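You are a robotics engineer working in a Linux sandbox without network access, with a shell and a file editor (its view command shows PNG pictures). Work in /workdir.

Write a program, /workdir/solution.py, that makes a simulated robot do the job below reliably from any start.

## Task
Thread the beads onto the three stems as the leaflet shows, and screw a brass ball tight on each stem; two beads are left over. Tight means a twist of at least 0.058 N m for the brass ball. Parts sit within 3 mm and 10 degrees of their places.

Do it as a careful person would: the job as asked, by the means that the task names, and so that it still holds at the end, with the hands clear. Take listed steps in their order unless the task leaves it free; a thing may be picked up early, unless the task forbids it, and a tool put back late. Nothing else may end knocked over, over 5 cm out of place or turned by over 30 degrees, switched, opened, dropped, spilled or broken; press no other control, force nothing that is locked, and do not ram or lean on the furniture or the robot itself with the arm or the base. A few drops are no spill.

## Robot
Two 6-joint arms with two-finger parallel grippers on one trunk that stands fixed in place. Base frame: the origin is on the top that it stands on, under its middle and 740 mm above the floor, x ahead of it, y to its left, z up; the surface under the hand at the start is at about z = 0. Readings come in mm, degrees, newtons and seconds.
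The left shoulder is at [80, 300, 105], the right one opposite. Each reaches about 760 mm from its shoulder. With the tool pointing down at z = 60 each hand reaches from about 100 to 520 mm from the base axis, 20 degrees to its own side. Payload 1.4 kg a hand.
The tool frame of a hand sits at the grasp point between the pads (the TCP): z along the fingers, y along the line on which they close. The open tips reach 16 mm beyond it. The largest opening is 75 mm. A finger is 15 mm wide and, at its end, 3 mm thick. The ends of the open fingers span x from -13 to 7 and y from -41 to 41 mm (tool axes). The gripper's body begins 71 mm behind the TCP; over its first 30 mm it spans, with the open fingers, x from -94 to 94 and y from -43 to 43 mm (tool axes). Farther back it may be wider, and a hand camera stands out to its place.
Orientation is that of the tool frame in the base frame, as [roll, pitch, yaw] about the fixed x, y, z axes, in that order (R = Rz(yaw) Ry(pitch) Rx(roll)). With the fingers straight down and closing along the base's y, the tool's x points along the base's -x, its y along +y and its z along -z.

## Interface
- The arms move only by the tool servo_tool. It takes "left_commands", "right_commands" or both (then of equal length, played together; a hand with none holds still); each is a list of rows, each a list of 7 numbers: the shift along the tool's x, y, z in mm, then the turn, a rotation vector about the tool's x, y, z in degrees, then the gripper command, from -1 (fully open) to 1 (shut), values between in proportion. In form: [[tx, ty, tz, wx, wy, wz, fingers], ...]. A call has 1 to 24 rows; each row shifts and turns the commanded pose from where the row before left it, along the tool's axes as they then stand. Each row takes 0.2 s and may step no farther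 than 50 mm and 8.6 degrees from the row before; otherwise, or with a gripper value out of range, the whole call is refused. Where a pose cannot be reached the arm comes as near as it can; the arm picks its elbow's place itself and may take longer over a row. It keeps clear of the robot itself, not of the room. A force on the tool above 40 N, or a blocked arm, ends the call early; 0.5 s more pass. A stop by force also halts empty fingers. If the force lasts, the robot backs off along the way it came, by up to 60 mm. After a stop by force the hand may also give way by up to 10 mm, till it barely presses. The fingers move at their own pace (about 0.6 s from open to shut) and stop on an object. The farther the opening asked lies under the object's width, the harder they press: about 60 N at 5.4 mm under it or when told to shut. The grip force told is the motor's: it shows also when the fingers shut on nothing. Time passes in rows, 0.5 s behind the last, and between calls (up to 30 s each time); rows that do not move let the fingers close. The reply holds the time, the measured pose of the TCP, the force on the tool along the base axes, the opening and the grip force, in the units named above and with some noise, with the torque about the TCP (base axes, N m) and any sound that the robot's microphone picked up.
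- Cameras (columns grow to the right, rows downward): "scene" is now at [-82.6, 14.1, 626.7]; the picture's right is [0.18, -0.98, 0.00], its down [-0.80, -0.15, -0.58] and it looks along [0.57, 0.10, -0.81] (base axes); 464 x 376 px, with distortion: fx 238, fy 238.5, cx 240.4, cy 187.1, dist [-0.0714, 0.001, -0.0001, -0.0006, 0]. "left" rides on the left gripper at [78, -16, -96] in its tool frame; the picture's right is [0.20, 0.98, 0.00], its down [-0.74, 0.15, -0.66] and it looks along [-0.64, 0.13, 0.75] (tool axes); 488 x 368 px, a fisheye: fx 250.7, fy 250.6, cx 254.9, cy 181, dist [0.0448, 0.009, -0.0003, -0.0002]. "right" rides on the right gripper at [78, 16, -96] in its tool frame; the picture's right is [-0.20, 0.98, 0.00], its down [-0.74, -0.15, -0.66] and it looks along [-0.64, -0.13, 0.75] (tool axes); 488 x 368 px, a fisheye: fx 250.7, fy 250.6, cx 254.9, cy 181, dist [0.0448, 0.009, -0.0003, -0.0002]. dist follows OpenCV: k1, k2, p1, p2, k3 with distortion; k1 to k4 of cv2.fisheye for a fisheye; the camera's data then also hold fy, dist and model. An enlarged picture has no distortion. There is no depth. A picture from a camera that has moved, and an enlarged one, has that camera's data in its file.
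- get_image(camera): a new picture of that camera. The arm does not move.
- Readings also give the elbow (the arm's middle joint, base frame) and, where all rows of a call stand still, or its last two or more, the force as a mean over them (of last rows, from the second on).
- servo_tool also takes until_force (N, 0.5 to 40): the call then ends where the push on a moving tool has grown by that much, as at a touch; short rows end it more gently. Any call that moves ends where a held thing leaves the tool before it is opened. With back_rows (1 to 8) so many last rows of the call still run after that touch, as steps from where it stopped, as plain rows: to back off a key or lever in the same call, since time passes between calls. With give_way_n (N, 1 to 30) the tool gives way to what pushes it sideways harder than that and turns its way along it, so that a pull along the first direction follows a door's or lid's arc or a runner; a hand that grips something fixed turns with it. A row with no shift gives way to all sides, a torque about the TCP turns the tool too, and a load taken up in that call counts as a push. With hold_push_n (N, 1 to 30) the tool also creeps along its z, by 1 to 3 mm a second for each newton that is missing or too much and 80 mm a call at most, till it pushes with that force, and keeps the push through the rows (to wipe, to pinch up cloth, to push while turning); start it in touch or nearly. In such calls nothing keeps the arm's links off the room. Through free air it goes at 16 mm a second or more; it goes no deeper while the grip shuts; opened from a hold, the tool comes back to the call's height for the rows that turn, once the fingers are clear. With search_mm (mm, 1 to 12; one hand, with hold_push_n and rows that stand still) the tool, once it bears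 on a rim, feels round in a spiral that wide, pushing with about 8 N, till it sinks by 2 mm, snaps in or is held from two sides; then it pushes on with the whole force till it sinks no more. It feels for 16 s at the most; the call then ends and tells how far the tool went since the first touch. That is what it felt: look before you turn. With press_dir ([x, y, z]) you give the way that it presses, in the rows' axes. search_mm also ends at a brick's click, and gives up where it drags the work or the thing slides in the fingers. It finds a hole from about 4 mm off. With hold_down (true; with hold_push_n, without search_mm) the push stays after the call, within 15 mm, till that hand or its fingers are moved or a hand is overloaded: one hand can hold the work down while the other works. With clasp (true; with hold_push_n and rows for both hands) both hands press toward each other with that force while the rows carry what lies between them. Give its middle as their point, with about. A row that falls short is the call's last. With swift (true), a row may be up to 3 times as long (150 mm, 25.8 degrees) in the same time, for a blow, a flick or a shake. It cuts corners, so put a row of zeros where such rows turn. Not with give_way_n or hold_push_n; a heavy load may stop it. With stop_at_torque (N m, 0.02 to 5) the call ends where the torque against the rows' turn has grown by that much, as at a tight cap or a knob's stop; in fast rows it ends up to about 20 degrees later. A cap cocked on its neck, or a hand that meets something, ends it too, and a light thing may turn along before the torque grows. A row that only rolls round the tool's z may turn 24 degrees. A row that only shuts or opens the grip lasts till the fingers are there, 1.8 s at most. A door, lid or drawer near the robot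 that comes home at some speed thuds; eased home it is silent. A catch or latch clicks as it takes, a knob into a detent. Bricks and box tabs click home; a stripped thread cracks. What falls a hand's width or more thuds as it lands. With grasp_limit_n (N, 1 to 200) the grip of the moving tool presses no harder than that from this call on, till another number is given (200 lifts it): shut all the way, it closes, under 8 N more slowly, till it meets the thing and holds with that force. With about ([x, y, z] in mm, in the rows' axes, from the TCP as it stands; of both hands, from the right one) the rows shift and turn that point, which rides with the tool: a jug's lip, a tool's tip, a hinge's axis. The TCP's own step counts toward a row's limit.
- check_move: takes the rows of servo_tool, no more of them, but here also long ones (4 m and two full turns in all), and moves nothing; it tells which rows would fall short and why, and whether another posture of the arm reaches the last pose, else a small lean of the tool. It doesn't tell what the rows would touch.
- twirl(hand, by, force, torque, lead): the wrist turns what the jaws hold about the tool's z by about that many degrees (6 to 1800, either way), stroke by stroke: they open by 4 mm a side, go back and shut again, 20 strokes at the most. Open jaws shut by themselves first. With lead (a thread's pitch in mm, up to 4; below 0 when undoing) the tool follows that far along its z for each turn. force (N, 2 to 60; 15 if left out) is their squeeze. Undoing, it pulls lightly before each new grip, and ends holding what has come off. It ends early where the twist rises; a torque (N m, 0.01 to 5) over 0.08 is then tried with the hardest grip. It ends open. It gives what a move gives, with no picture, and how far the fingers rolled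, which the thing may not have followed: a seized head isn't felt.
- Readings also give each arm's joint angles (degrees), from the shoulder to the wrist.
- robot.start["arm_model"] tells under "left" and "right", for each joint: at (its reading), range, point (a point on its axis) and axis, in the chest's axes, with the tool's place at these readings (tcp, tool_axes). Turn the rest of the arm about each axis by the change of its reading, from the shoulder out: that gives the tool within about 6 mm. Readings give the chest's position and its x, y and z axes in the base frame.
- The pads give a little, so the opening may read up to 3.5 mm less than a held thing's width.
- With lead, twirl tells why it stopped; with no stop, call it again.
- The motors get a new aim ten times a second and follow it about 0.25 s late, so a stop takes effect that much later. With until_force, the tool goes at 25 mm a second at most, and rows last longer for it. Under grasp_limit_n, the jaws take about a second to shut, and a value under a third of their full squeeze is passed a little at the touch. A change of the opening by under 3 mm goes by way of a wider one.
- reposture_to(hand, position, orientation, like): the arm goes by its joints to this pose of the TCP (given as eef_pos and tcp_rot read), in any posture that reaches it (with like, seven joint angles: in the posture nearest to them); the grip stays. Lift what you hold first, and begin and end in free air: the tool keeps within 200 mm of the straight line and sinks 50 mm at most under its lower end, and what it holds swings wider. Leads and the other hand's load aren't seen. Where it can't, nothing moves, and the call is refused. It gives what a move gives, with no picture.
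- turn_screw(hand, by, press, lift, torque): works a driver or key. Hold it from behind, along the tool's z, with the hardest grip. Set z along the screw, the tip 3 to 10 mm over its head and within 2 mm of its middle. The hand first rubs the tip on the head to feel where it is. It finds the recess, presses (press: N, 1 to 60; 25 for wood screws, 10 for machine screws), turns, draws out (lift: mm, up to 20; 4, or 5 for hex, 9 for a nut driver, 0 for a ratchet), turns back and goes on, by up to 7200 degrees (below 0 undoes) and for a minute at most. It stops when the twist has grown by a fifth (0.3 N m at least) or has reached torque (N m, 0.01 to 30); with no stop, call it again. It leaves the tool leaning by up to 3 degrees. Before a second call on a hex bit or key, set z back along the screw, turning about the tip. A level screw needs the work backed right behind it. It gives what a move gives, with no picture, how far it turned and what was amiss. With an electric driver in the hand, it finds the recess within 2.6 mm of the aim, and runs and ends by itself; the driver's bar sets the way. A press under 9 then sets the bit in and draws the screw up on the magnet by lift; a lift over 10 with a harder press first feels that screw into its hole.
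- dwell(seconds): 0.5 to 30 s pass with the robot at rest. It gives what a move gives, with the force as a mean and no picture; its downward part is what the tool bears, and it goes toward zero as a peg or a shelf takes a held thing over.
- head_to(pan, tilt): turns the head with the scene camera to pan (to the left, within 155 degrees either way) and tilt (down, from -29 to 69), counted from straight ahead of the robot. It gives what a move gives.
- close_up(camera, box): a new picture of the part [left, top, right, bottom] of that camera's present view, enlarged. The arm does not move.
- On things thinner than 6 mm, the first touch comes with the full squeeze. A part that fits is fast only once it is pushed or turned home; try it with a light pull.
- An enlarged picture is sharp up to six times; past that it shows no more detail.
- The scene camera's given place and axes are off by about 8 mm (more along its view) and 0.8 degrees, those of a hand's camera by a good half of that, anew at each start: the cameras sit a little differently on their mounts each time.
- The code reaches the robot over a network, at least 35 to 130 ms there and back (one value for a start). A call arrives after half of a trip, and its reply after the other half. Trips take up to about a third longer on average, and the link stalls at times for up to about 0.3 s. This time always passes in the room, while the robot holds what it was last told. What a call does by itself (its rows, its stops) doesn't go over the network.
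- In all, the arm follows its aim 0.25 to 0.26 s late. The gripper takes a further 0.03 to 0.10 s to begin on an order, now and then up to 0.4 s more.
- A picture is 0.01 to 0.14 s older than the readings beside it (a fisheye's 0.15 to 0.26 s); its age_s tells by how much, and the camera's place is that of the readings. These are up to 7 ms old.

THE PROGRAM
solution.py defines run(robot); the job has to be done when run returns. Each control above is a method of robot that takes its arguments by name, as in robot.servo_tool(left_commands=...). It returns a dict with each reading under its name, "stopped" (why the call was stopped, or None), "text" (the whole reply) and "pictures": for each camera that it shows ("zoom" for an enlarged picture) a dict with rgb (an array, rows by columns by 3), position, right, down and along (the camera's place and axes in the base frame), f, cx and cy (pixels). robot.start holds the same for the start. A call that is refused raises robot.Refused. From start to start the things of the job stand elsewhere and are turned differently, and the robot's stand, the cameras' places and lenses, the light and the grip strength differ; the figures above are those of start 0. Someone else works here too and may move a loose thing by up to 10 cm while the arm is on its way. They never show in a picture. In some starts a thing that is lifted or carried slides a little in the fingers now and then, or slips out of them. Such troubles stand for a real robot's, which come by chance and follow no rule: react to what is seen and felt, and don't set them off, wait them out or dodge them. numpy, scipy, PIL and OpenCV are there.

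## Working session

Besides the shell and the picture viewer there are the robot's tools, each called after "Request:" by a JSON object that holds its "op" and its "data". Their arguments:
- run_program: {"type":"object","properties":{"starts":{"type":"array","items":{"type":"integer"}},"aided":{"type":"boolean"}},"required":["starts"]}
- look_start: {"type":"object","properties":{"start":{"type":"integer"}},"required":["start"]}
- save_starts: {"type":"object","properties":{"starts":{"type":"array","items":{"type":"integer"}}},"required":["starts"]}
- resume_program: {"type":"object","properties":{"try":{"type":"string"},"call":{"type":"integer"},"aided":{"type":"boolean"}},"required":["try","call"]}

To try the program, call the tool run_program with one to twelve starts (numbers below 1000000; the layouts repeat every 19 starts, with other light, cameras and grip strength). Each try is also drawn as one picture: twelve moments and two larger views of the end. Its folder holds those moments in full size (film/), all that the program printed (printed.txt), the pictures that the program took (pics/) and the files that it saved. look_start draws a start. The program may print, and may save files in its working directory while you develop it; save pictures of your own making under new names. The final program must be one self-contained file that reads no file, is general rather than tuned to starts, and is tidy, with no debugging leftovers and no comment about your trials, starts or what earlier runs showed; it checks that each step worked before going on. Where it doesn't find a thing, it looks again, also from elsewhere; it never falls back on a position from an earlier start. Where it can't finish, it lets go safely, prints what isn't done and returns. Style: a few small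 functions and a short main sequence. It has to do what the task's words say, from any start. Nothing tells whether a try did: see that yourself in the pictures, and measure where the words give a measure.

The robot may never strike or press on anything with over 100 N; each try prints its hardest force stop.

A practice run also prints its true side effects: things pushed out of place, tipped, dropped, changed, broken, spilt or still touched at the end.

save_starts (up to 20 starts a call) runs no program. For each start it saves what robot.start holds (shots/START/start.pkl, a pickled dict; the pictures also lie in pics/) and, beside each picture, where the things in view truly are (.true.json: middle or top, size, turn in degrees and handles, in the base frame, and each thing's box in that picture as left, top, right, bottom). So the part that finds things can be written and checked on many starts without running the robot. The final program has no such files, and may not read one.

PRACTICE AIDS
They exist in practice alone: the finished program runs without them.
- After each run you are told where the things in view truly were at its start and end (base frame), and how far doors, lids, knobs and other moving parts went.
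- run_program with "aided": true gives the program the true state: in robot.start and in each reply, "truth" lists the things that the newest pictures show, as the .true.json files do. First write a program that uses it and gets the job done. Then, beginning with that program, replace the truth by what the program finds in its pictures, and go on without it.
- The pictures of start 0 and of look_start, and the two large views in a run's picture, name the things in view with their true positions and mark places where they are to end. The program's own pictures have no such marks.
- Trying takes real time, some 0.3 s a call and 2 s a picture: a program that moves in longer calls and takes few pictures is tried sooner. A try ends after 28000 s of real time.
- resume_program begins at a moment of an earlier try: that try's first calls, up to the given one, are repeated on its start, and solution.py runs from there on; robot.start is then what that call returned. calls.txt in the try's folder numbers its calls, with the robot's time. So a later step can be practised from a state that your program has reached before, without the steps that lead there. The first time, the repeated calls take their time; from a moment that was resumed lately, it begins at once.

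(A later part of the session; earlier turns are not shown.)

```bash
cd /workdir && cat src/f_* src/g_*
```

```text
# ---------------------------------------------------------------- the table as a whole

BASE_HALF, BOARD_HALF, BOARD_MIDDLE = np.array([37.5, 90]), np.array([130, 290]), 35 * X  # in the base's frame
PEGS = np.vstack([grid((-60, -7, 46), (-245, -190, -135, 135, 190, 245), [0]), grid([99], (-135, 135), [0])])
LEAFLET_LEAN = 28
ON_TABLE = (10, 10, 6, 20, 20, 20)  # mm and degrees by which a loose thing may differ from a guess at its pose
FAINT, CLEAR = 2, 20  # scores that a thing must reach in the scene camera's and in a hand camera's picture
PLAN_SCALE, PLAN_HEIGHT, PLAN_CORNER, PLAN_SIZE = 2, 18, np.array([590, 540]), (2160, 1080)


def plan_view(pictures, camera):
    """Enlarged pictures from one camera pose, joined as if that camera looked straight down; also what they miss."""
    cy, cx = PLAN_SCALE * (PLAN_CORNER - camera[:2, 3])
    plan = {"position": camera[:3, 3], "right": -Y, "down": -X, "along": -UP, "cx": cx, "cy": cy,
            "f": PLAN_SCALE * (camera[2, 3] - PLAN_HEIGHT), "rgb": np.zeros((*PLAN_SIZE[::-1], 3), np.uint8)}
    ways = ray(plan, np.moveaxis(np.indices(PLAN_SIZE[::-1])[::-1], 0, -1)) @ (inv(camera) @ camera_pose(plan))[:3, :3].T
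    missed = np.ones(PLAN_SIZE[::-1], np.uint8)
    for picture in pictures:
        pixels = project(picture, 1000 * ways)
        inside = ((pixels > 0) & (pixels < np.array(picture["rgb"].shape[1::-1]) - 1)).all(-1) & (missed > 0)
        plan["rgb"][inside], missed[inside] = sample(picture["rgb"], pixels)[inside], 0
    return plan, missed


def dark_block(plan):
    """The middle of the darkest patch of the base's size in the plan."""
    light = cv2.blur(log_colours(plan).mean(-1), (PLAN_SCALE * 180, PLAN_SCALE * 85))
    return min(grid(range(200, 440, 3), range(-250, 250, 3), [0]), key=lambda at: light[tuple(np.int32(PLAN_SCALE * (PLAN_CORNER - at[:2])))])


def fit_base(picture, camera, guess, threaded, doubt):
    """The base's pose, and the camera's corrected so that the base stands level on the table; None if it isn't there.

    threaded holds the points of the parts on the stems; doubt is 1 if the camera's pose is as given and 0 if it is corrected.
    """
    def base(state):
        return guess @ frame(state[:3], turn(state[3:]))

    def place(state, masks):
        poses = [inv(camera) @ base(state)] * 4
        return (poses, [cover(picture, [apply(poses[0], points) for points in threaded])] * 4) if masks else poses
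    solids, sigmas = [(SLAB, darker)] + [(rod, differs) for rod in RODS], np.array([10, 10, 7 * doubt, 0.8 * doubt, 0.8 * doubt, 8]) + 0.01
    state, _, found = track(picture, solids, place, np.zeros(6), np.diag(sigmas ** 2), (50, 20, 8, 3, 2))
    show(picture, "scene base", found, state)  #DEV
    level = base(state * [1, 1, 0, 0, 0, 1])
    return (level, level @ inv(base(state)) @ camera) if found[0] > 0.6 else None


def leaflet_foot(plan, base):
    """The frame at the middle of the leaflet's lower edge, x pointing behind it."""
    places = on_plane(plan, camera_pose(plan), np.moveaxis(np.indices(PLAN_SIZE[::-1])[::-1], 0, -1), 0)
    local, colours = apply(inv(base), places), log_colours(plan)
    neutral = (colours[..., 2] - colours[..., 0] > -0.25) & (local[..., 0] > 180) & (np.abs(local[..., 1]) < 330) & plan["rgb"].any(-1)
    neutral = cv2.morphologyEx(np.uint8(neutral), cv2.MORPH_OPEN, np.ones((3, 40 * PLAN_SCALE)))
    columns = np.flatnonzero(neutral.any(0))
    if len(columns) < 200 * PLAN_SCALE:
        return base @ frame(200 * X)
    edge = places[len(neutral) - 1 - neutral[::-1, columns].argmax(0), columns]
    dx, dy, x, y = cv2.fitLine(np.float32(edge[:, :2]), cv2.DIST_L1, 0, 0.01, 0.01).ravel()
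    edge = edge[np.abs((edge - [x, y, 0]) @ [dy, -dx, 0]) < 4]
    return frame(edge.mean(0) * [1, 1, 0], turn(np.degrees(np.arctan(-dx / dy)) * UP))


def cropped(picture, mask, middle, half):
    left, top = np.maximum(np.int32(middle) - half, 0)
    part = np.s_[top:top + 2 * half, left:left + 2 * half]
    return {**picture, "rgb": picture["rgb"][part], "cx": picture["cx"] - left, "cy": picture["cy"] - top}, mask[part]


def prism(pose, half=(0, 0), radius=0, top=0):
    return inv(pose), np.array(half), radius, top


OWN_BODY = [prism(frame(), radius=55, top=700)] + [prism(frame([60, y, 0]), *size) for y in (-300, 300) for size in (((0, 0), 22, 150), ((36, 100), 3, 8))]


class Table:
    """What stands where: the base and its stacks, the board, the leaflet and the loose things."""

    def __init__(self):
        self.base = self.board = frame(300 * X)  # only to keep clear of, until they have been seen
        self.leaflet, self.eye = frame(500 * X), None
        self.stacks = [[], [], []]
        self.sightings = []  # for each loose thing, what it may be, likeliest first

    def surface(self, place):
        """The height of what a thing at this place stands on."""
        if (np.abs(apply(inv(self.base), place)[:2]) < BASE_HALF).all():
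            return BASE_TOP
        return BOARD_TOP * (np.abs(apply(inv(self.board), place)[:2] - BOARD_MIDDLE[:2]) < BOARD_HALF).all()

    def levels(self, eye, place, margin):
        """The levels on which a thing may rest that is in line with a place as seen from eye."""
        for level in LEVELS:
            around = [self.surface(point) for point in in_line(eye, place, level + 12) + lathe([(margin, 0)], 8)]
            if max(around) >= level:
                yield level
            if min(around) >= level:
                return

    def parts_left(self):
        left = KIT.copy()
        for thing in sum(self.stacks, []):
            left.remove(thing.kind)
        return left

    def guesses(self, colour, eye, places, margin):
        """For each part that may show this colour, the poses in which it may rest in line with one of these places."""
        kinds = [kind for kind in self.parts_left() if may_look(kind, colour)] or [(colour, "round")]
        rests = [(place, level) for place in places for level in self.levels(eye, place, margin)]
        return {kind: np.stack([resting_poses(kind[1], eye, *rest) for rest in rests], 1).reshape(-1, 4, 4) for kind in kinds}

    def tip(self, stem):
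        return apply(self.base, STEM_TIPS[stem])

    def stack_top(self, stem):
        return BASE_TOP + sum(TOP[thing.shape] - BOTTOM[thing.shape] for thing in self.stacks[stem])

    def next_place(self, stem, shape):
        """Where the next part for a stem belongs, in the base's frame."""
        return np.array([*STEM_TIPS[stem, :2], self.stack_top(stem) - BOTTOM[shape]])

    def threaded(self, base=None):
        """The points of each part on the stems, a little enlarged."""
        base = self.base if base is None else base
        return [apply(base @ thing.pose, 1.1 * POINTS[thing.shape]) for stack in self.stacks for thing in stack]

    def clearance(self, points, but=None):
        """How far points lie from the nearest obstacle, up to 25 mm; but is a loose thing or a stem's number to leave out."""
        prisms = [*OWN_BODY, prism(self.board @ frame(BOARD_MIDDLE), BOARD_HALF, 0.5, BOARD_TOP), prism(self.base, BASE_HALF, 3, BASE_TOP),
                  prism(self.leaflet @ frame(rotation=turn(LEAFLET_LEAN * Y)) @ frame(100 * X), (100, 225), 4, 320)]
        prisms += [prism(self.board @ frame(place), radius=4, top=BOARD_TOP + 9) for place in PEGS]
        prisms += [prism(self.base @ frame(STEM_TIPS[stem] * [1, 1, 0]), radius=15, top=max(STEM_TIPS[stem, 2], self.stack_top(stem)) + 2)
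                   for stem in range(3) if stem != but]
        prisms += [prism(frame(s[0].centre), radius=15, top=s[0].extent(UP) + 2) for s in self.sightings if but not in s]
        room = np.minimum(points[..., 2], 25)
        x, y, z = np.moveaxis(points, -1, 0).copy()
        for inverse, half, radius, top in prisms:
            near = np.abs(inverse[1, 0] * x + inverse[1, 1] * y + inverse[1, 3]) < half[1] + radius + 25
            near &= inverse[2, 0] * x + inverse[2, 1] * y + inverse[2, 2] * z + inverse[2, 3] < top + 25
            local = apply(inverse, points[near])
            beside = np.abs(local[:, :2]) - half
            beside = norm(np.maximum(beside, 0), axis=1) + np.minimum(beside.max(1), 0) - radius
            room[near] = np.minimum(room[near], np.maximum(beside, local[:, 2] - top))
        return room

    def note_things(self, plan, hidden):
        """Replace what is known of the loose things by what a plan shows, wherever it shows the table."""
        camera = camera_pose(plan)
        leaflet = apply(self.leaflet, grid((0, 300), (-240, 240), [0]))
        plate = apply(self.base, grid([-38], (-30, 30), (16, 32)))
        hidden = hidden | cover(plan, [apply(inv(camera), points) for points in (leaflet, plate, *self.threaded())])
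        unclear = cv2.dilate(hidden, np.ones((12 * PLAN_SCALE,) * 2))
        self.sightings = [s for s in self.sightings if sample(unclear, project(plan, apply(inv(camera), [[s[0].centre]]))).any()]
        for colour, mask in colour_masks(plan, PLAN_SCALE).items():
            for middle in patches(mask & (hidden == 0), PLAN_SCALE):
                guesses = self.guesses(colour, camera[:3, 3], [on_plane(plan, camera, middle, PLAN_HEIGHT)], 3)
                picture, mask = cropped(plan, hidden, middle, 35 * PLAN_SCALE)
                self.add(recognise(picture, camera, mask, guesses, ON_TABLE, faith=4, enough=-np.inf))

    def loose(self, kind):
        """The loose things of a kind, by the likeliest match of all sightings to the parts that are left."""
        left = self.parts_left()
        options = [[next((t for t in s if t.kind == k), None) for s in self.sightings] for k in left]
        scores = np.array([[thing.score if thing else 0 for thing in row] for row in options])
        return [options[i][j] for i, j in zip(*linear_sum_assignment(-scores)) if left[i] == kind and scores[i, j] > FAINT]

    def forget(self, thing):
        self.sightings = [s for s in self.sightings if thing not in s]

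    def add(self, things):
        """Note a sighting; of two at one place the clearer one stays."""
        for thing in things:
            thing.settle([self.surface(point) for point in thing.centre + lathe([(18, 0)], 8)])
        rivals = [s for s in self.sightings if norm((s[0].centre - things[0].centre)[:2]) < 13]
        if things[0].score > max([FAINT] + [s[0].score for s in rivals]):
            self.sightings = [s for s in self.sightings if s not in rivals] + [things]


# ---------------------------------------------------------------- planning

PAD_MIDDLE = np.array([0, 0, 9.0])  # in the tool's frame
PAD_POINTS = grid(np.arange(-7.5, 9, 1.5), [0], np.arange(9, 18, 1.3))
PAD_MARGINS = (PAD_POINTS @ [[-1, 0, 0.73], [0, 0, 0], [0, -1, -0.73]] + [7, 16, 14.7]).min(1)  # to the pad's nearest edge
LEANS, YAWS = np.arange(-40, 41, 5), np.arange(-180, 180, 10)
SQUEEZE, GAP = 15, 8  # N of grip; mm between a stem's tip and the part that waits above it
STROKE = 120  # degrees by which the hand turns a ball between two grips
SIGHT = unit(np.array([-0.29, 0, 1]))  # the middle of what a hand's camera sees beside the fingers, in the tool's frame
Way = namedtuple("Way", "cost arm tool width")


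def hand_points(width):
    """Points on the hand in the tool's frame, and the room that each should keep."""
    fingers = [(x, side * (width / 2 + y), z) for z in (16, 11, 5, -2, -10, -20, -32, -45, -58) for side in (-1, 1)
               for x in np.linspace(7, z - 20.2, int((27 - z) / 14) + 2) for y in (0, np.interp(z, (-70, -10, 16), (30, 8.5, 3.5)))]
    points = np.vstack([fingers, grid(np.linspace(-94, 94, 11), np.linspace(-43, 43, 5), (-71, -101)), grid((-20, 20), (-64, 64), (-71, -85)),
                        lathe([(32, z) for z in range(-110, -240, -25)], 8) - 44 * X])
    return points, np.interp(points[:, 2], (-70, -30, 16), (11, 6, 1.2))


def room_for(table, tools, width, but=None):
    """By how many mm the hand clears the obstacles at these tool poses, beyond the room that it should keep."""
    points, room = hand_points(width)
    return (table.clearance(apply(tools, points), but) - room).min(-1)


def reach_cost(arm, *poses):
    """A cost that grows as any of these tool poses brings a joint near its limit."""
    q, margin = arm.joints_for(poses[0])
    for pose in poses[1:]:
        margin = np.minimum(margin, arm.joints_for(pose, q)[1])
    return np.where(margin > 3, 12 / np.maximum(margin, 3) + (arm.reach(poses[0]) / 350) ** 3, np.inf)


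def way_cost(arm, tools):
    """A cost that grows with the way from where the tool is now."""
    steps = inv(arm.tool()) @ tools
    return norm(steps[..., :3, 3], axis=-1) / 400 + norm(rotvec(steps[..., :3, :3]), axis=-1) / 200


def approach(tools):
    """Tool poses from which the hand looks at a thing and comes down on it."""
    return frame(tools[..., :3, 3] - 15 * tools[..., :3, 2] + 35 * UP, tools[..., :3, :3])


def poised(arm, tools):
    """Whether the hand is about where it comes down from to these tool poses."""
    steps = inv(arm.tool()) @ approach(tools)
    return (norm(steps[..., :3, 3], axis=-1) < 28) & (norm(rotvec(steps[..., :3, :3]), axis=-1) < 25)


def grasp_turns(thing):
    """Tool orientations whose fingers close across a thing's hole or on a bead's two ends."""
    axes = thing.pose[:3, :3]
    lead = axes[:, 0] if abs(axes[2, 2]) > 0.99 else axes[:, 2]
    turns = leaning(*grid(YAWS + np.degrees(np.arctan2(lead[1], lead[0])), LEANS).T)
    along = np.abs(turns[:, :, 1] @ axes)
    firm = (along[:, 2] < (0.55 if thing.shape in ("round", "ball") else 0.15)) | (along[:, 2] > 0.99) & (thing.shape != "ball")
    return turns[firm & ((along.max(1) > 0.99) | (thing.shape != "cube"))]


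def grasp_for(arm, table, thing, rotation):
    """The best place of the pads and opening of the fingers for taking a thing in this orientation."""
    usable = PAD_MARGINS > (-1.6 if thing.shape == "cube" else 2.3)
    tools, span = frame(thing.centre - PAD_POINTS[usable] @ rotation.T, rotation), thing.span(rotation[:, 1])
    costs = 0.15 * (7 - PAD_MARGINS[usable]) ** 2
    for width, penalty in ((span + 14, 0), (span + 6, 4)):
        room = np.minimum(room_for(table, tools, width, thing), room_for(table, tools, span, thing))
        best = np.argmin(costs + 1e3 * (room < 0))
        if min(room[best], room_for(table, approach(tools[best]), width, thing)) >= 0:
            return Way(costs[best] + penalty, arm, tools[best], width)


def upright(held):
    """The tool's pose about the thing that it holds, when that stands on end."""
    grip = held.pose @ frame(rotation=turn(180 * X * (held.shape != "ball" and held.pose[2, 2] > 0)))
    yaw = yaw_of(inv(grip))
    return frame(rotation=turn(((yaw + 45) % 90 - 45 - yaw if held.shape == "cube" else -yaw) * UP)) @ inv(grip)


def lean_of(tool):
    return np.degrees(np.arctan2(-tool[2, 0], -tool[2, 2]))


def yaw_of(tool):
    return np.degrees(np.arctan2(-tool[0, 1], tool[1, 1]))


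def over_stem(arm, table, held, stem):
    """Tool poses, one for each yaw, that stand a held part on a stem's tip, and a cost for each."""
    shape = held.shape
    tools = frame(table.tip(stem) - BOTTOM[shape] * UP, table.base[:3, :3] @ turn(YAWS[:, None] * UP)) @ upright(held)
    lowest = shifted(tools, -THREADED[shape] * UP)
    room = room_for(table, lowest, WIDTHS[shape] + 12, stem)
    fits = (room > 1) & (2 < lean_of(tools[0]) < 42) & (abs(held.pose[1, 2]) < 0.7)
    costs = reach_cost(arm, lowest, shifted(tools, 40 * UP)) + np.where(fits, 3 / (1 + np.abs(room)), np.inf)
    endwise = np.abs(tools[:, :3, 1] @ table.base[:3, 0])  # the camera sees the base best from its long side
    return tools, costs + 3 * endwise ** 4 + 3 * (shape == "cube") * (YAWS % 90 != 0)


def around_ball(table, stem, yaws):
    """Tool poses that have the ball on a stem between the pads."""
    turns = leaning(yaws, 25)
    return frame(table.tip(stem) + 10 * UP - turns @ PAD_MIDDLE, turns)


def best_stroke(arms, table, stem):
    """The arm that turns the ball on a stem best, and the yaw at which its strokes end."""
    tools = around_ball(table, stem, YAWS)
    room = room_for(table, tools, WIDTHS["ball"] + 12, stem)
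    costs = np.array([reach_cost(arm, tools) + np.where(room > 2, 3 / (1 + np.abs(room)), np.inf) + way_cost(arm, tools).min() for arm in arms])
    costs = np.lib.stride_tricks.sliding_window_view(costs, STROKE // 10 + 1, axis=1).max(-1)
    side, first = np.unravel_index(costs.argmin(), costs.shape)
    return arms[side], YAWS[first]


def viewpoints(arms, table, place, distance, slant):
    """Arms and tool poses from which a hand's camera sees a place at about this distance and slant, each from a new side."""
    turns, options = leaning(*grid(YAWS[::2], LEANS[::2]).T), []
    sights = place - np.arange(30, 130, 10)[:, None] * (turns @ SIGHT)[:, None]
    turns = turns[table.clearance(sights + 25 * UP).min(1) > 3]
    for arm, farther in itertools.product(arms, (0, 70)):
        tools = frame(place - turns @ (arm.mount()[:3, 3] + (distance + farther) * SIGHT), turns)
        costs = reach_cost(arm, tools) + way_cost(arm, tools) + np.abs(angle(turns @ SIGHT, -UP) - slant) / 10 + farther / 70
        free = (room_for(table, tools, 75) > 12) & (costs < np.inf)
        options += zip(costs[free], itertools.repeat(arm), tools[free])
    while options:
        _, arm, tool = min(options, key=lambda option: option[0])
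        options = [option for option in options if angle(option[2][:3, :3] @ SIGHT, tool[:3, :3] @ SIGHT) > 25]
        yield arm, tool


def free_spot(arm, table):
    """A level place with nothing around it where the arm can lean its hand either way."""
    spots = np.array([(x, y, table.surface([x, y, 0])) for x in range(130, 440, 15) for y in range(-390, 391, 15)], float)
    rings = spots[:, None] + lathe([(radius, 3) for radius in (0, 8, 16, 24, 32)], 16)
    free = (table.clearance(rings) > 2.4).all(1) & (table.clearance(rings - 6 * UP) < 0).all(1)
    crowding = -table.clearance(spots[:, None] + lathe([(60, 25), (90, 40), (120, 40)], 16)).mean(1)
    costs = np.abs(norm((spots - arm.points[0])[:, :2], axis=1) - 240) + 0.1 * norm(spots - table.base[:3, 3], axis=1) + 20 * crowding
    return spots[np.argmin(costs + 1e4 * ~free)]


def on_spot(arm, table, held, spot, manner):
    """Tool poses that set a held part down "on end", "lying" or "anyhow", and a cost for each; lying, its foot should point at the arm."""
    shape, width = held.shape, held.span(Y) + 10
    if manner == "on end":
        tipping = np.degrees(np.arctan(FACES.get(shape, 7) / -BOTTOM[shape]))
        poses = frame(rotation=turn(np.outer([0, -0.35, 0.35, -0.55, 0.55, -0.72, 0.72], tipping * Y))) @ upright(held)
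    else:
        poses = frame(rotation=leaning(0, LEANS)) @ frame(-held.centre)
    points, room = hand_points(width)
    heights = 1 - apply(poses @ held.pose, POINTS[shape])[..., 2].min(1)
    falls = np.maximum((room - apply(poses, points)[..., 2]).max(1) + 0.1 - heights, 0)
    tools = frame(spot + (heights + falls)[:, None] * UP, turn(YAWS[:, None] * UP)[:, None]) @ poses
    cosines = (tools @ held.pose)[..., :3, 2] @ np.c_[UP, unit((spot - arm.points[0]) * [1, 1, 0])]
    tilts, aside = np.moveaxis(np.degrees(np.arccos(np.clip(cosines if shape == "ball" else np.abs(cosines), -1, 1))), -1, 0)
    costs = falls + np.where(tilts < 45, tilts / 6, 5 + np.abs(tilts - 85) / 5 + aside ** 2 / 200)
    costs += np.maximum(angle(poses[:, :3, 2], -UP) - 30, 0) / 3 + reach_cost(arm, tools, approach(tools))
    fits = (room_for(table, tools, width) > 0) & (falls < (20 if manner == "anyhow" else 1.5)) & ((tilts > 78) | (manner != "lying"))
    return tools.reshape(-1, 4, 4), np.where(fits, costs, np.inf).ravel()


def ways(arms, table, thing, placings, leans):
    """The ways to take a thing for which placings(arm, held) offers a pose, roughly the best first."""
    def held(tool):
        return Thing(thing.kind, inv(tool) @ thing.pose)
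    turns = grasp_turns(thing)
    tools = frame(thing.centre - turns @ PAD_MIDDLE, turns)
    lean, askew = np.array([lean_of(upright(held(tool))) for tool in tools]), np.abs(turns[:, :, 1] @ thing.pose[:3, 2])
    costs = np.where((lean >= leans[0]) & (lean <= leans[1]), np.minimum(((lean - 20) / 10) ** 2, 4 + np.abs(lean) / 30) + 6 * askew, np.inf)
    options = [(cost, arm, rotation) for arm in arms for cost, rotation in
               zip(costs + reach_cost(arm, tools, approach(tools)) + way_cost(arm, tools) + 4 * ~poised(arm, tools), turns) if cost < np.inf]
    known, found = {}, []
    for cost, arm, rotation in sorted(options, key=lambda option: option[0]):
        key = arm, *np.round(thing.pose[:3, 2] @ rotation * 15)
        way = known.get(key, 0) < np.inf and grasp_for(arm, table, thing, rotation)
        if way and key not in known:
            known[key] = placings(arm, held(way.tool))[1].min()
        if way and known[key] < np.inf:
            found.append(way._replace(cost=way.cost + cost + known[key]))
        if len(found) == 25:
            yield from sorted(found, key=lambda way: way.cost)
            found = []
    yield from sorted(found, key=lambda way: way.cost)


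def plans(arms, table, thing, stem):
    """Ways to take a thing: those that lead to its stem first, then those that only lay it better."""
    yield from ways(arms, table, thing, lambda arm, held: over_stem(arm, table, held, stem), (7, 36))
    spots = {arm: free_spot(arm, table) for arm in arms}
    for manner, most in (("on end", 90), ("lying", 180)):
        yield from ways(arms, table, thing, lambda arm, held: on_spot(arm, table, held, spots[arm], manner), (-most, most))


def route(arm, table, goal):
    """Joint waypoints to goal, over the lowest raised poses that keep the hand and what it holds clear, also of the shoulder."""
    points = np.vstack([hand_points(arm.width)[0], PAD_MIDDLE + lathe(arc(16, 16, n=5), 8)])

    def raised(q, height):
        tool = arm.tool(q)
        tool = shifted(tool, max(height - tool[2, 3], 0) * UP + max(190 - arm.reach(tool), 0) * arm.outward(tool))
        return np.clip(arm.joints_for(tool, q)[0], *(arm.limits + [3, -3]).T)

    def room(a, b):
        return table.clearance(apply(arm.tool(np.linspace(a, b, 40)), points)).min()
    options = []
    for height in (0, 80, 120, 160, 190, 220, 260, 300):
        first, second = raised(arm.q, height), raised(goal, height)
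        options.append((min(room(first, second), 14) + min(room(arm.q, first), 0) + min(room(second, goal), 0), [first, second, goal]))
        if options[-1][0] >= 14:
            break
    return max(options, key=lambda option: round(option[0]))[1]
```

```bash
cd /workdir && cat src/h_* src/i_*
```

```text
# ---------------------------------------------------------------- moves

SHOULDER = np.eye(6)[1]


class Setback(Exception):
    """A step that didn't work."""


def move(arm, waypoints, pace=40, rest=6):
    stopped = arm.follow(waypoints, pace, rest)
    if not stopped and norm((arm.forward(arm.q) - arm.forward(waypoints[-1]))[:3, 3]) > (12 if rest else 35):
        stopped = "the arm fell short of its aim"
        arm.aim_here()
    if stopped:
        raise Setback(stopped)


def travel(arm, table, tool):
    """Go to a tool pose, around the obstacles."""
    goal, margin = arm.joints_for(tool)
    if margin < 0:
        raise Setback("a pose is out of reach")
    arm.aim_here()
    way = route(arm, table, goal)
    for before, q, after in zip([arm.q, *way], way, way[1:]):
        if min(norm(q - before), norm(after - q)) > 1:
            move(arm, [q], rest=0)
    move(arm, [goal])


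def straight(arm, tool, pace=12):
    """Go to a tool pose along a straight line."""
    start = arm.tool()
    shares = np.linspace(0, 1, int(norm((tool - start)[:3, 3]) / pace) + 2)[1:, None]
    poses = frame(start[:3, 3] + shares * (tool - start)[:3, 3], turn(shares * rotvec(tool[:3, :3] @ start[:3, :3].T)) @ start[:3, :3])
    q, margins = arm.joints_for(poses, arm.q)
    if margins.min() < -20:
        raise Setback("a pose is out of reach")
    move(arm, np.clip(q, *arm.limits.T), pace + 1)


def nudge(arm, point, goal, tolerance):
    """Bring a point of the tool to goal, mostly by the wrist, which moves most finely; returns whether it got there."""
    ease = np.array([0.02, 0.01, 0.03, 1, 1, 0])
    for _ in range(5):
        miss = (goal - apply(arm.tool(), point)) / tolerance
        print("   nudge", miss * tolerance)  #DEV
        if norm(miss) < 1:
            return True
        slopes = jacobian(lambda q: apply(arm.tool(q), point) / tolerance, arm.q)
        stopped = arm.creep(ease * (slopes.T @ np.linalg.solve(slopes * ease @ slopes.T + 0.02 * np.eye(3), miss)))
        if stopped:
            raise Setback(stopped)
    return norm((goal - apply(arm.tool(), point)) / tolerance) < 2


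def lower(arm, point, height):
    """Lower a point of the tool by the shoulder alone, which keeps it in line, until it is there or something bears it."""
    def step():
        return (height - apply(arm.tool(), point)[2]) / arm.slopes(arm.q)[2, 1] * SHOULDER
    stopped = arm.follow([arm.q + step()], pace=4, rest=3)
    for _ in range(2):
        print("   lowered", apply(arm.tool(), point)[2] - height, (arm.aim - arm.q - arm.lead(arm.q, 1))[1])  #DEV
        if not stopped and step()[1] > 0.2 and (arm.aim - arm.q - arm.lead(arm.q, 1))[1] < 0.8:
            stopped = arm.creep(step())
    if stopped:
        raise Setback(stopped)


def swivel(arm, table, stem, yaw, **options):
    """Swing the hand about the ball on a stem to this yaw; returns whether the twist rose on the way."""
    yaws = np.linspace(yaw_of(arm.tool()), yaw, int(abs(yaw - yaw_of(arm.tool())) / 6.8) + 2)[1:]
    stopped = arm.follow(arm.joints_for(around_ball(table, stem, yaws), arm.q)[0], **options)
    if stopped and "torque" not in stopped:
        raise Setback(stopped)
    return bool(stopped)


def park(arm, table):
    """Stand aside, out of the other arm's way and of the scene camera's view."""
    side = np.sign(arm.points[0, 1])
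    tool = frame([195, 534 * side, 220], leaning(60 * side, 20))
    if norm((arm.tool() - tool)[:3, 3]) > 30:
        travel(arm, table, tool)


def make_way(arms, arm, table):
    park(arms[arm is arms[0]], table)


def can_reach(arms, arm, table, tools, margin=7):
    """Whether the arm, once the other has made way, can go through these tool poses and margin mm nearer to itself."""
    if any(arm.shuns(tool) for tool in tools):
        return False
    make_way(arms, arm, table)
    tools = np.array(tools)
    first, *others = arm.joints_for(np.vstack([tools, shifted(tools, -margin * (arm.outward(tools) + 0.4 * UP))[::-1]]))[0]
    return arm.can_follow([*route(arm, table, first), *others])


@contextlib.contextmanager
def trying(arm, tool):
    """If what follows ends in a setback, the arm shuns this tool pose from then on."""
    try:
        yield
    except Setback:
        arm.shunned.append(tool)
        raise


def shut_on(arm, shape, width, squeeze=SQUEEZE):
    """Close the fingers gently and check that a thing of this width is between them."""
    before = arm.width
    arm.set_width(0, grasp_limit_n=squeeze)
    print("   shut", shape, arm.width, arm.reply[arm.side + "_grip_force"])  #DEV
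    if not -4.3 < arm.width - width < 2.2:
        arm.set_width(before)
        raise Setback(f"the fingers didn't close on the {shape}")


# ---------------------------------------------------------------- looks

ARM_ERROR = 11  # mm by which a hand may err far from the base, where the scene camera's places are truer


def survey(arms, table):
    """Find the base, the leaflet and the loose things with the scene camera."""
    robot = arms[0].robot
    for arm in arms:
        park(arm, table)
    lens = robot.get_image(camera="scene")["pictures"]["scene"]
    eye = camera_pose(lens) if table.eye is None else table.eye

    def zoom(middle, half):
        return close_up(robot, "scene", lens, apply(inv(eye), middle + grid((-1, 1), (-1, 1), (-1, 1)) * half))
    tiles = [zoom(middle, (125, 185, 0)) for middle in grid((190, 400), (330, 0, -330), [10])]
    middle = dark_block(plan_view(tiles, eye)[0])
    found = fit_base(zoom(middle + 60 * UP, (65, 125, 65)), eye, frame(middle, table.base[:3, :3]), table.threaded(frame()), table.eye is None)
    if not found:
        raise Setback("the base is not to be seen")
    plan, missed = plan_view(tiles, found[1])
    if table.eye is None:
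        table.board, table.leaflet = found[0], leaflet_foot(plan, found[0])
    table.base, table.eye = found
    table.note_things(plan, missed | cover(plan, [apply(inv(camera_pose(plan)), limb) for arm in arms for limb in arm.limbs()]))
    print("survey", table.base[:3, 3], rotvec(table.base[:3, :3]), len(table.sightings), [(s[0].kind, s[0].centre.round(), round(s[0].score), round(angle(s[0].pose[:3, 2], UP))) for s in table.sightings])  #DEV
    import os; os.makedirs("fits", exist_ok=True); SHOWN.append("plan"); cv2.imwrite(f"fits/{len(SHOWN):03d}_plan.jpg", plan["rgb"][..., ::-1])  #DEV


def visit(arms, table, place, distance, slant, count=1):
    """Bring a hand's camera to so many viewpoints of a place, one after the other; yields the arm."""
    reachable = ((arm, tool) for arm, tool in viewpoints(arms, table, place, distance, slant) if can_reach(arms, arm, table, [tool]))
    for arm, tool in itertools.islice(reachable, count):
        with trying(arm, tool):
            travel(arm, table, tool)
        yield arm


def look_around(arms, table):
    """Look for the loose things anew, by the scene camera and then all over the table by the hands'; yields after each look."""
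    yield survey(arms, table)
    for place in sorted(grid((160, 320, 480), range(-340, 341, 170), [10]), key=lambda place: norm(place - table.base[:3, 3])):
        for arm in visit(arms, table, place, 330, 20):
            yield table.note_things(*plan_view([hand_picture(arm, place + grid((-80, 80), (-85, 85), [0]), 12)], arm.camera()))


def calibrate(arm, table):
    """Learn how the arm's readings err, from its own fingertips and from the base seen from several sides."""
    side = np.sign(arm.points[0, 1])
    travel(arm, table, frame([300, 300 * side, 220], leaning(0, 40)))
    mounts = views = 0
    for width in (70, 50, 60, 40):
        if mounts < 2:
            arm.set_width(width)
            mounts += calibrate_mount(arm)
    for yaw, distance, height, lean in ((50, 120, 200, 25), (75, 170, 130, 35), (20, 100, 210, 20), (45, 20, 200, 25), (35, 140, 190, 30), (60, 90, 200, 25)):
        tool = frame(table.base[:3, 3] + turn(-side * yaw * UP) @ [-distance, 0, height], leaning(-side * yaw, lean))
        if views < 4 and arm.joints_for(tool)[1] > 3:
            travel(arm, table, tool)
            views += calibrate_on_base(arm, table.base, (20, 8, 3, 2) if views else (70, 25, 8, 3, 2), table.threaded())
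    print("calibrated", arm.side, mounts, views, arm.errors)  #DEV
    if not mounts or views < 3:
        raise Setback(f"the {arm.side} hand's camera doesn't make out its fingers and the base")


def sight_base(arm, table):
    """Check that the base is where it was, and correct the arm's errors by it."""
    hiding = table.threaded() + ([apply(arm.tool() @ arm.held.pose, 1.15 * POINTS[arm.held.shape])] if arm.held else [])
    if not any(calibrate_on_base(arm, table.base, reaches, hiding) for reaches in ((16, 8, 3, 2), (6, 3, 2), (30, 12, 6, 3, 2))):
        raise Setback("the base is not where it was")


def look_at(arm, table, thing):
    """Renew a thing's sighting from close by; returns it (empty if nothing is there) and how far off the arm sees it."""
    picture, camera = hand_picture(arm, [thing.centre], 35), arm.camera()
    scale, hidden = picture["f"] / apply(inv(camera), thing.centre)[2], finger_mask(arm, picture)
    seen = [(on_plane(picture, camera, middle, thing.centre[2]), colour) for colour, mask in colour_masks(picture, scale).items()
            for middle in patches(mask & (hidden == 0), scale)]

    def aside(place):
        return norm(np.cross(place - thing.centre, unit(thing.centre - camera[:3, 3])))
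    place, colour = min([s for s in seen if aside(s[0]) < 25], default=(thing.centre, thing.kind[0]),
                        key=lambda s: aside(s[0]) + 25 * (not may_look(thing.kind, s[1])))
    places = [place] + [thing.centre] * bool(aside(place) > 4)
    things = recognise(picture, camera, hidden, table.guesses(colour, camera[:3, 3], places, 18), ON_TABLE, faith=4, enough=62)
    sketch(picture, camera, things[0], "look", len(seen), things[0].centre - thing.centre, round(angle(things[0].pose[:3, 2], UP)), [(" ".join(t.kind), round(t.score)) for t in things])  #DEV
    CHECK(arm, things[0], "look", thing)  #DEV
    table.forget(thing)
    if things[0].score < CLEAR:
        return [], np.zeros(3)
    place = things[0].centre
    table.add(things)
    error = place - in_line(table.eye[:3, 3], thing.centre, things[0].centre[2])
    error[:2] *= norm(error[:2]) < ARM_ERROR  # beyond that, the thing has moved
    for each in things:
        each.pose = shifted(each.pose, -error * [1, 1, 0])
    return things, np.clip(error, -ARM_ERROR, ARM_ERROR)


def look_in_hand(arm):
    """Measure anew how the held part lies between the pads, if it is clearly seen; returns whether it is."""
    held = arm.held
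    picture, camera = hand_picture(arm, [apply(arm.tool(), held.centre)], 24), arm.mount()
    near = int(camera[1, 3] > 0)
    hidden = cv2.dilate(cover(picture, [apply(inv(camera), solids(arm.width)[near]) for solids in (fingertips, finger_roots)]), np.ones((7, 7)))
    rotation, play = held.pose[:3, :3], {"round": 15, "ball": 15, "disc": 6, "cube": 1}.get(held.shape, 3)
    if held.shape == "cube":
        rotation = rotation @ swing(np.round(rotation[1] * 0.75), rotation[1])
    turns = turn(np.outer(sorted(range(-176, 180, 4), key=abs), Y)) @ rotation
    others = RESTING["round"][np.abs(RESTING["round"][:, 1, 2]) < play / 15]
    centres = (held.centre + np.outer((0, -3.5, 3.5), unit(held.centre - camera[:3, 3]))) * [1, 0, 1] + 0.2 * Y
    guesses = np.vstack([frame(centres, turns[:, None]).reshape(-1, 4, 4), frame(centres[0], others[:0 if held.shape == "cube" else None])])
    thing = recognise(picture, camera, hidden, {held.kind: guesses}, (4, 0.3, 4, play, 15, play), faith=12, enough=55)[0]
    CHECK(arm, thing, "hand", held)  #DEV
    sketch(picture, camera, thing, "in hand", round(thing.score), thing.centre, "moved", thing.centre - held.centre, round(angle(thing.pose[:3, 2], held.pose[:3, 2]), 1))  #DEV
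    if thing.score > CLEAR:
        arm.held = thing
    return thing.score > CLEAR


def on_stem(arm, table, kind, place):
    """The part that the hand's camera sees near a place on a stem, or None; both are in the base's frame."""
    picture, camera = hand_picture(arm, [apply(table.base, place)], 24), inv(table.base) @ arm.camera()
    guesses = frame(place, RESTING[kind[1]][:15 if kind[1] == "cube" else 1])
    thing = recognise(picture, camera, finger_mask(arm, picture), {kind: guesses}, (1.5, 1.5, 3, 6, 6, 20), faith=4, enough=-np.inf)[0]
    sketch(picture, camera, thing, "on stem", round(thing.score), thing.centre - place)  #DEV
    return thing if thing.score > 1.8 * CLEAR else None
def sketch(picture, camera, thing, tag, *values):  #DEV
    pose = inv(camera) @ thing.pose; none = np.zeros(picture["rgb"].shape[:2], np.uint8)  #DEV
    pixels = np.vstack([outline(picture, points, pose, none, 6)[1] for points in features(thing.shape, pose)])  #DEV
    DEBUG[:] = [pixels, np.ones(len(pixels))]; show(picture, tag, *values)  #DEV
def CHECK(*a): pass  #DEV
```

```bash
cd /workdir && cat src/j_*; cat devlog.py; cat keep.sh; df -h /workdir | tail -1
```

```text
# ---------------------------------------------------------------- the job

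ATTEMPTS = 6
TIGHT = 0.08  # N m of twist at which a stroke ends


def choose(arms, table, things, stem, seen, error):
    """One of these things and the best way to take it, or None for the way; seen is the sighting that a hand has just renewed."""
    for thing in sorted(things, key=lambda thing: thing not in seen):
        for way in plans(arms, table, thing, stem):
            tool = shifted(way.tool, error * (thing in seen and poised(way.arm, way.tool)))
            if can_reach(arms, way.arm, table, [approach(tool), tool], 2 if thing in seen else 7):
                return thing, way
    return things[0], None


def go_to_part(arms, table, kind, stem):
    """Bring a hand above a loose part of this kind; returns the part, the way to take it and how far off the hand sees it."""
    seen, error, looker, looks = [], np.zeros(3), None, look_around(arms, table)
    for _ in range(8):
        if not table.loose(kind) and not any(table.loose(kind) for _ in looks):
            raise Setback(f"no {' '.join(kind)} is to be seen")
        thing, way = choose(arms, table, table.loose(kind), stem, seen, error)
        if way: print("  plan", thing.centre, round(angle(thing.pose[:3, 2], UP)), way.arm.side, round(way.cost, 1), np.round([yaw_of(way.tool), lean_of(way.tool)]), apply(inv(way.tool), thing.centre), way.width, error)  #DEV
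        if way and thing in seen and way.arm is looker and poised(looker, way.tool):
            return thing, way, error
        if way:
            looker = way.arm
            looker.set_width(thing.span(way.tool[:3, 1]) + 14)
            with trying(looker, way.tool):
                travel(looker, table, approach(way.tool))
        else:
            looker = thing not in seen and next(visit(arms, table, thing.centre, 180, 30), None)
        if not looker:
            raise Setback(f"there is no way to take the {' '.join(kind)}")
        seen, error = look_at(looker, table, thing)
    raise Setback(f"the {' '.join(kind)} doesn't come into clear view")


def come_down(arm, tool, point, tolerance):
    """Go down to a tool pose near the table, the last millimetres slowly."""
    straight(arm, shifted(tool, 5 * UP))
    nudge(arm, point, apply(tool, point) + 5 * UP, np.array([tolerance, tolerance, 4]))
    nudge(arm, point, apply(tool, point), np.array([tolerance, tolerance, 1]))


def grasp(table, thing, way, error):
    """Take a thing and lift it clear."""
    arm, tool = way.arm, shifted(way.tool, error)
    if abs(arm.width - way.width) > 2:
        arm.set_width(way.width)
    if norm((arm.tool() - approach(tool))[:3, 3]) > 6:
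        straight(arm, approach(tool), 20)
    come_down(arm, tool, apply(inv(way.tool), thing.centre), 1.6)
    held = Thing(thing.kind, inv(arm.tool()) @ shifted(thing.pose, error))
    shut_on(arm, held.shape, held.span(Y))
    arm.held = held
    table.forget(thing)
    straight(arm, approach(tool))


def let_go(arm, spare):
    arm.set_width(arm.held.span(Y) + spare)
    arm.held = None


def set_down(arms, arm, table):
    """Put the held part on a free spot, on end if that can be done."""
    held, spot = arm.held, free_spot(arm, table)
    for manner in ("on end", "lying", "anyhow"):
        tools, costs = on_spot(arm, table, held, spot, manner)
        for tool in tools[np.argsort(costs)[:np.isfinite(costs).sum()]]:
            if can_reach(arms, arm, table, [approach(tool), tool]):
                print("  set down", spot, round(angle((tool @ held.pose)[:3, 2], UP)), np.round([yaw_of(tool), lean_of(tool)]))  #DEV
                with trying(arm, tool):
                    travel(arm, table, approach(tool))
                    come_down(arm, tool, held.centre, 5)
                let_go(arm, 10)
                pose = frame(apply(tool, held.centre)) if manner == "on end" else tool @ held.pose
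                table.add([Thing(held.kind, pose, CLEAR)])
                return straight(arm, approach(tool))
    raise Setback(f"there is no way to set the {' '.join(held.kind)} down")


def fetch(arms, table, kind, stem):
    """Take a part so that it can go onto a stem, by way of the table if it lies badly; returns the arm that holds it."""
    for _ in range(4):
        thing, way, error = go_to_part(arms, table, kind, stem)
        with trying(way.arm, way.tool):
            grasp(table, thing, way, error)
        if look_in_hand(way.arm) and over_stem(way.arm, table, way.arm.held, stem)[1].min() < np.inf:
            return way.arm
        set_down(arms, way.arm, table)
    raise Setback(f"the {' '.join(kind)} won't stand on end")


def mouth(arm):
    """The lower end of the held part's hole, in the tool's frame."""
    return apply(arm.held.pose, BOTTOM[arm.held.shape] * np.sign((arm.tool() @ arm.held.pose)[2, 2]) * UP)


def line_up(arm, table, stem, offset):
    """Bring the held part's hole just above a stem's tip, so that the shoulder's arc leads onto it; returns whether it did."""
    tip = table.tip(stem)
    tools, costs = over_stem(arm, table, arm.held, stem)
    if costs.min() == np.inf:
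        raise Setback(f"the {' '.join(arm.held.kind)} lies askew in the fingers")
    tool = tools[np.argmin(costs + way_cost(arm, tools) / 2)]
    print("  hover", np.round([yaw_of(tool), lean_of(tool)]))  #DEV
    travel(arm, table, shifted(tool, (max(STEM_TIPS[:, 2]) + 20 - tip[2]) * UP))
    sight_base(arm, table)
    straight(arm, shifted(tool, GAP * UP))
    sight_base(arm, table)
    seen = look_in_hand(arm)
    point = mouth(arm) + offset * unit(arm.held.centre - arm.mount()[:3, 3])
    at, arc_way = apply(arm.tool(), point), jacobian(lambda q: apply(arm.tool(q), point), arm.q)[:, 1]
    goal = tip - 1.5 * UP + arc_way * (at[2] - tip[2] + 1.5) / arc_way[2]
    print("   tilt", round(angle((arm.tool() @ arm.held.pose)[:3, 2], UP), 1), "gap", round(at[2] - tip[2], 1))  #DEV
    level = abs((arm.tool() @ arm.held.pose)[2, 2]) > 0.995
    return seen and level and at[2] > tip[2] + 2 and norm(goal - at) < 9 and nudge(arm, point, goal, np.array([0.6, 0.6, 20]))


def thread(arm, table, stem):
    """Lower the held part over a stem; where it meets the tip, try nearer to the camera and farther from it."""
    tip, depth, offsets = table.tip(stem), THREADED[arm.held.shape], [0, -2, 2]
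    for _ in range(5):
        if offsets and line_up(arm, table, stem, offsets[0]):
            lower(arm, mouth(arm), tip[2] - depth)
            seen = look_in_hand(arm)
            miss = apply(arm.tool(), mouth(arm)) - tip
            print("   threaded", miss, round(angle((arm.tool() @ arm.held.pose)[:3, 2], UP), 1))  #DEV
            if seen and norm(miss[:2]) < 4 and miss[2] < -0.6 * depth and abs((arm.tool() @ arm.held.pose)[2, 2]) > 0.96:
                return
            straight(arm, shifted(arm.tool(), (2 * GAP - miss[2]) * UP), 6)
            offsets.pop(0)
    raise Setback(f"the {' '.join(arm.held.kind)} doesn't go onto its stem")


def note_on_stem(lookers, table, kind, stem):
    """Add a part to a stem's stack if one of these arms sees it there; returns whether one did."""
    place = table.next_place(stem, kind[1])
    for arm in lookers:
        thing = on_stem(arm, table, kind, place + 3.5 * UP * (kind == BALL))
        if thing:
            table.stacks[stem].append(Thing(kind, frame(place, thing.pose[:3, :3])))
            return True
    return False


def put_on_stem(arms, table, again, kind, stem):
    """Take a part, put it on its stem and see that it is there."""
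    def others():
        return visit(arms, table, apply(table.base, table.next_place(stem, kind[1])), 180, 45, 2)
    if again and note_on_stem(others(), table, kind, stem):
        return
    arm = fetch(arms, table, kind, stem)
    thread(arm, table, stem)
    let_go(arm, 12)
    straight(arm, shifted(arm.tool(), 35 * UP))
    if not note_on_stem(itertools.chain([arm], others()), table, kind, stem):
        raise Setback(f"the {' '.join(kind)} is not on its stem")


def turn_until_tight(arm, table, stem, end):
    """Turn the ball between the fingers clockwise, stroke by stroke, until two strokes in a row end early on the twist."""
    firm = 0
    for stroke in range(36):
        swivel(arm, table, stem, end + STROKE)
        print("   stroke", stroke, apply(arm.tool(), PAD_MIDDLE) - table.tip(stem), arm.aim - arm.q)  #DEV
        shut_on(arm, "ball", WIDTHS["ball"], SQUEEZE + 2 * max(stroke - 22, 0))
        try:
            rose = swivel(arm, table, stem, end, stop_at_torque=TIGHT)
        finally:
            print("   turned", round(end + STROKE - yaw_of(arm.tool())), apply(arm.tool(), PAD_MIDDLE) - table.tip(stem), arm.reply[arm.side + "_ft_torque"])  #DEV
            arm.set_width(WIDTHS["ball"] + 11)
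        firm = firm + 1 if rose and yaw_of(arm.tool()) > end + STROKE - 45 else 0
        if firm == 2:
            return
    raise Setback("the brass ball doesn't get tight")


def tighten(arms, table, again, kind, stem):
    """Screw the ball on a stem tight and see that it bears on the beads."""
    arm, end = best_stroke(arms, table, stem)
    tools = around_ball(table, stem, end + np.arange(0, STROKE + 1, 10))
    tool = tools[np.argmin(np.abs(tools[:, :3, 1] @ table.base[:3, 0]))]
    print("  strokes", arm.side, end, round(yaw_of(tool)))  #DEV
    make_way(arms, arm, table)
    arm.set_width(WIDTHS["ball"] + 11)
    travel(arm, table, shifted(tool, 50 * UP))
    sight_base(arm, table)
    straight(arm, shifted(tool, 22 * UP))
    sight_base(arm, table)
    straight(arm, tool)
    turn_until_tight(arm, table, stem, end)
    swivel(arm, table, stem, yaw_of(tool))
    straight(arm, shifted(tool, 30 * UP))
    sight_base(arm, table)
    place = table.stacks[stem][-1].centre
    ball = on_stem(arm, table, kind, place)
    if not ball or ball.centre[2] > place[2] + 2.5:
        raise Setback("the brass ball doesn't bear on the beads")


def get_ready(arms, table, again):
    """Find everything and learn the arms' errors."""
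    if table.eye is None:
        arms[0].robot.head_to(pan=(0, 10, -10)[again % 3], tilt=58)
    survey(arms, table)
    for arm in arms:
        calibrate(arm, table)
        park(arm, table)


def clear_hands(arms, table):
    """Lift the hands, see how things stand, and put down what is still held."""
    for arm in arms:
        if arm.held and arm.width < arm.held.span(Y) - 6:
            let_go(arm, 14)
        if arm.tool()[2, 3] < 180:
            with contextlib.suppress(Setback):
                straight(arm, shifted(arm.tool(), 30 * UP))
    if table.eye is not None:
        survey(arms, table)
    for arm in arms:
        if arm.held:
            set_down(arms, arm, table)


def persist(arms, table, step, *what):
    """Carry out a step, anew after each setback; returns whether it was done."""
    for again in range(ATTEMPTS):
        try:
            STEP(arms, table, step, what, again)  #DEV
            if again:
                clear_hands(arms, table)
            step(arms, table, again, *what)
            return True
        except (Setback, arms[0].robot.Refused) as why:
            print("Setback:", why)
    return False


def stand_clear(arms, table, again):
    """Put down what is still held and park both hands."""
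    if any(arm.held or arm.tool()[2, 3] < 150 for arm in arms):
        clear_hands(arms, table)
    for arm in arms:
        park(arm, table)


def run(robot):
    arms, table = [Arm(robot, side) for side in ("left", "right")], Table()
    steps = [(put_on_stem, kind, stem) for stem in range(3) for kind in STACKS[stem]]
    steps += [(step, BALL, stem) for stem in (2, 0, 1) for step in (put_on_stem, tighten)]  # the lowest first, for room
    steps = CUT(steps)  #DEV
    if persist(arms, table, get_ready):
        while steps and persist(arms, table, *steps[0]):
            steps.pop(0)
    persist(arms, table, stand_clear)
    for step, kind, stem in steps:
        print("Not done: the", *kind, "is not", "tight on" if step is tighten else "on", "the", ("left", "middle", "right")[stem], "stem")
def STEP(*a): pass  #DEV
def CUT(steps): return steps  #DEV
# ---- practice-only recording wrapper ----
import builtins as _b, pickle as _pk, time as _t, traceback as _tb
_out=None
def print(*a,**k):
    global _out
    if _out is None: _out=open('log.txt','w')
    _b.print(*a,**k,file=_out);_out.flush()
    if a and str(a[0]).startswith(('Setback','Not done')): _b.print(W['n']-2,' '.join(map(str,a[1:]))[:75])
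class _Rec:
    def __init__(s,r):
        s._r=r;s.start=r.start;s.Refused=r.Refused;s.n=0;s.f=open('calls.pkl','wb');s._put('start',{},r.start)
    def _put(s,name,k,r):
        d={a:b for a,b in r.items() if a!='pictures'}
        d['pictures']={c:{a:b for a,b in p.items() if a!='rgb'} for c,p in r.get('pictures',{}).items()}
        _pk.dump((s.n,name,k,d),s.f);s.f.flush()
    def __getattr__(s,name):
        f=getattr(s._r,name)
        def g(**k):
            r=f(**k);s.n+=1;s.truth=r.get('truth',[]);s._put(name,k,r)
            for l in r.get('text','').splitlines():
                if 'sound' in l.lower() or 'heard' in l.lower() or 'microphone' in l.lower(): print('   SOUND',l)
            return r
        return g
_run=run
def run(robot):
    global REC
    t=_t.time();REC=_Rec(robot)
    try: _run(REC)
    except Exception: print(_tb.format_exc());_b.print(_tb.format_exc()[-600:])
    _b.print('real s',round(_t.time()-t),_t.strftime('%H:%M:%S'))
for r in runs/*/; do r=${r%/}; if [ -d $r/pics ] && [ ! -d $r/kept ]; then cp -al $r/pics $r/kept; fi; done
/dev/vda        252G  3.4G   78G   5% /
```

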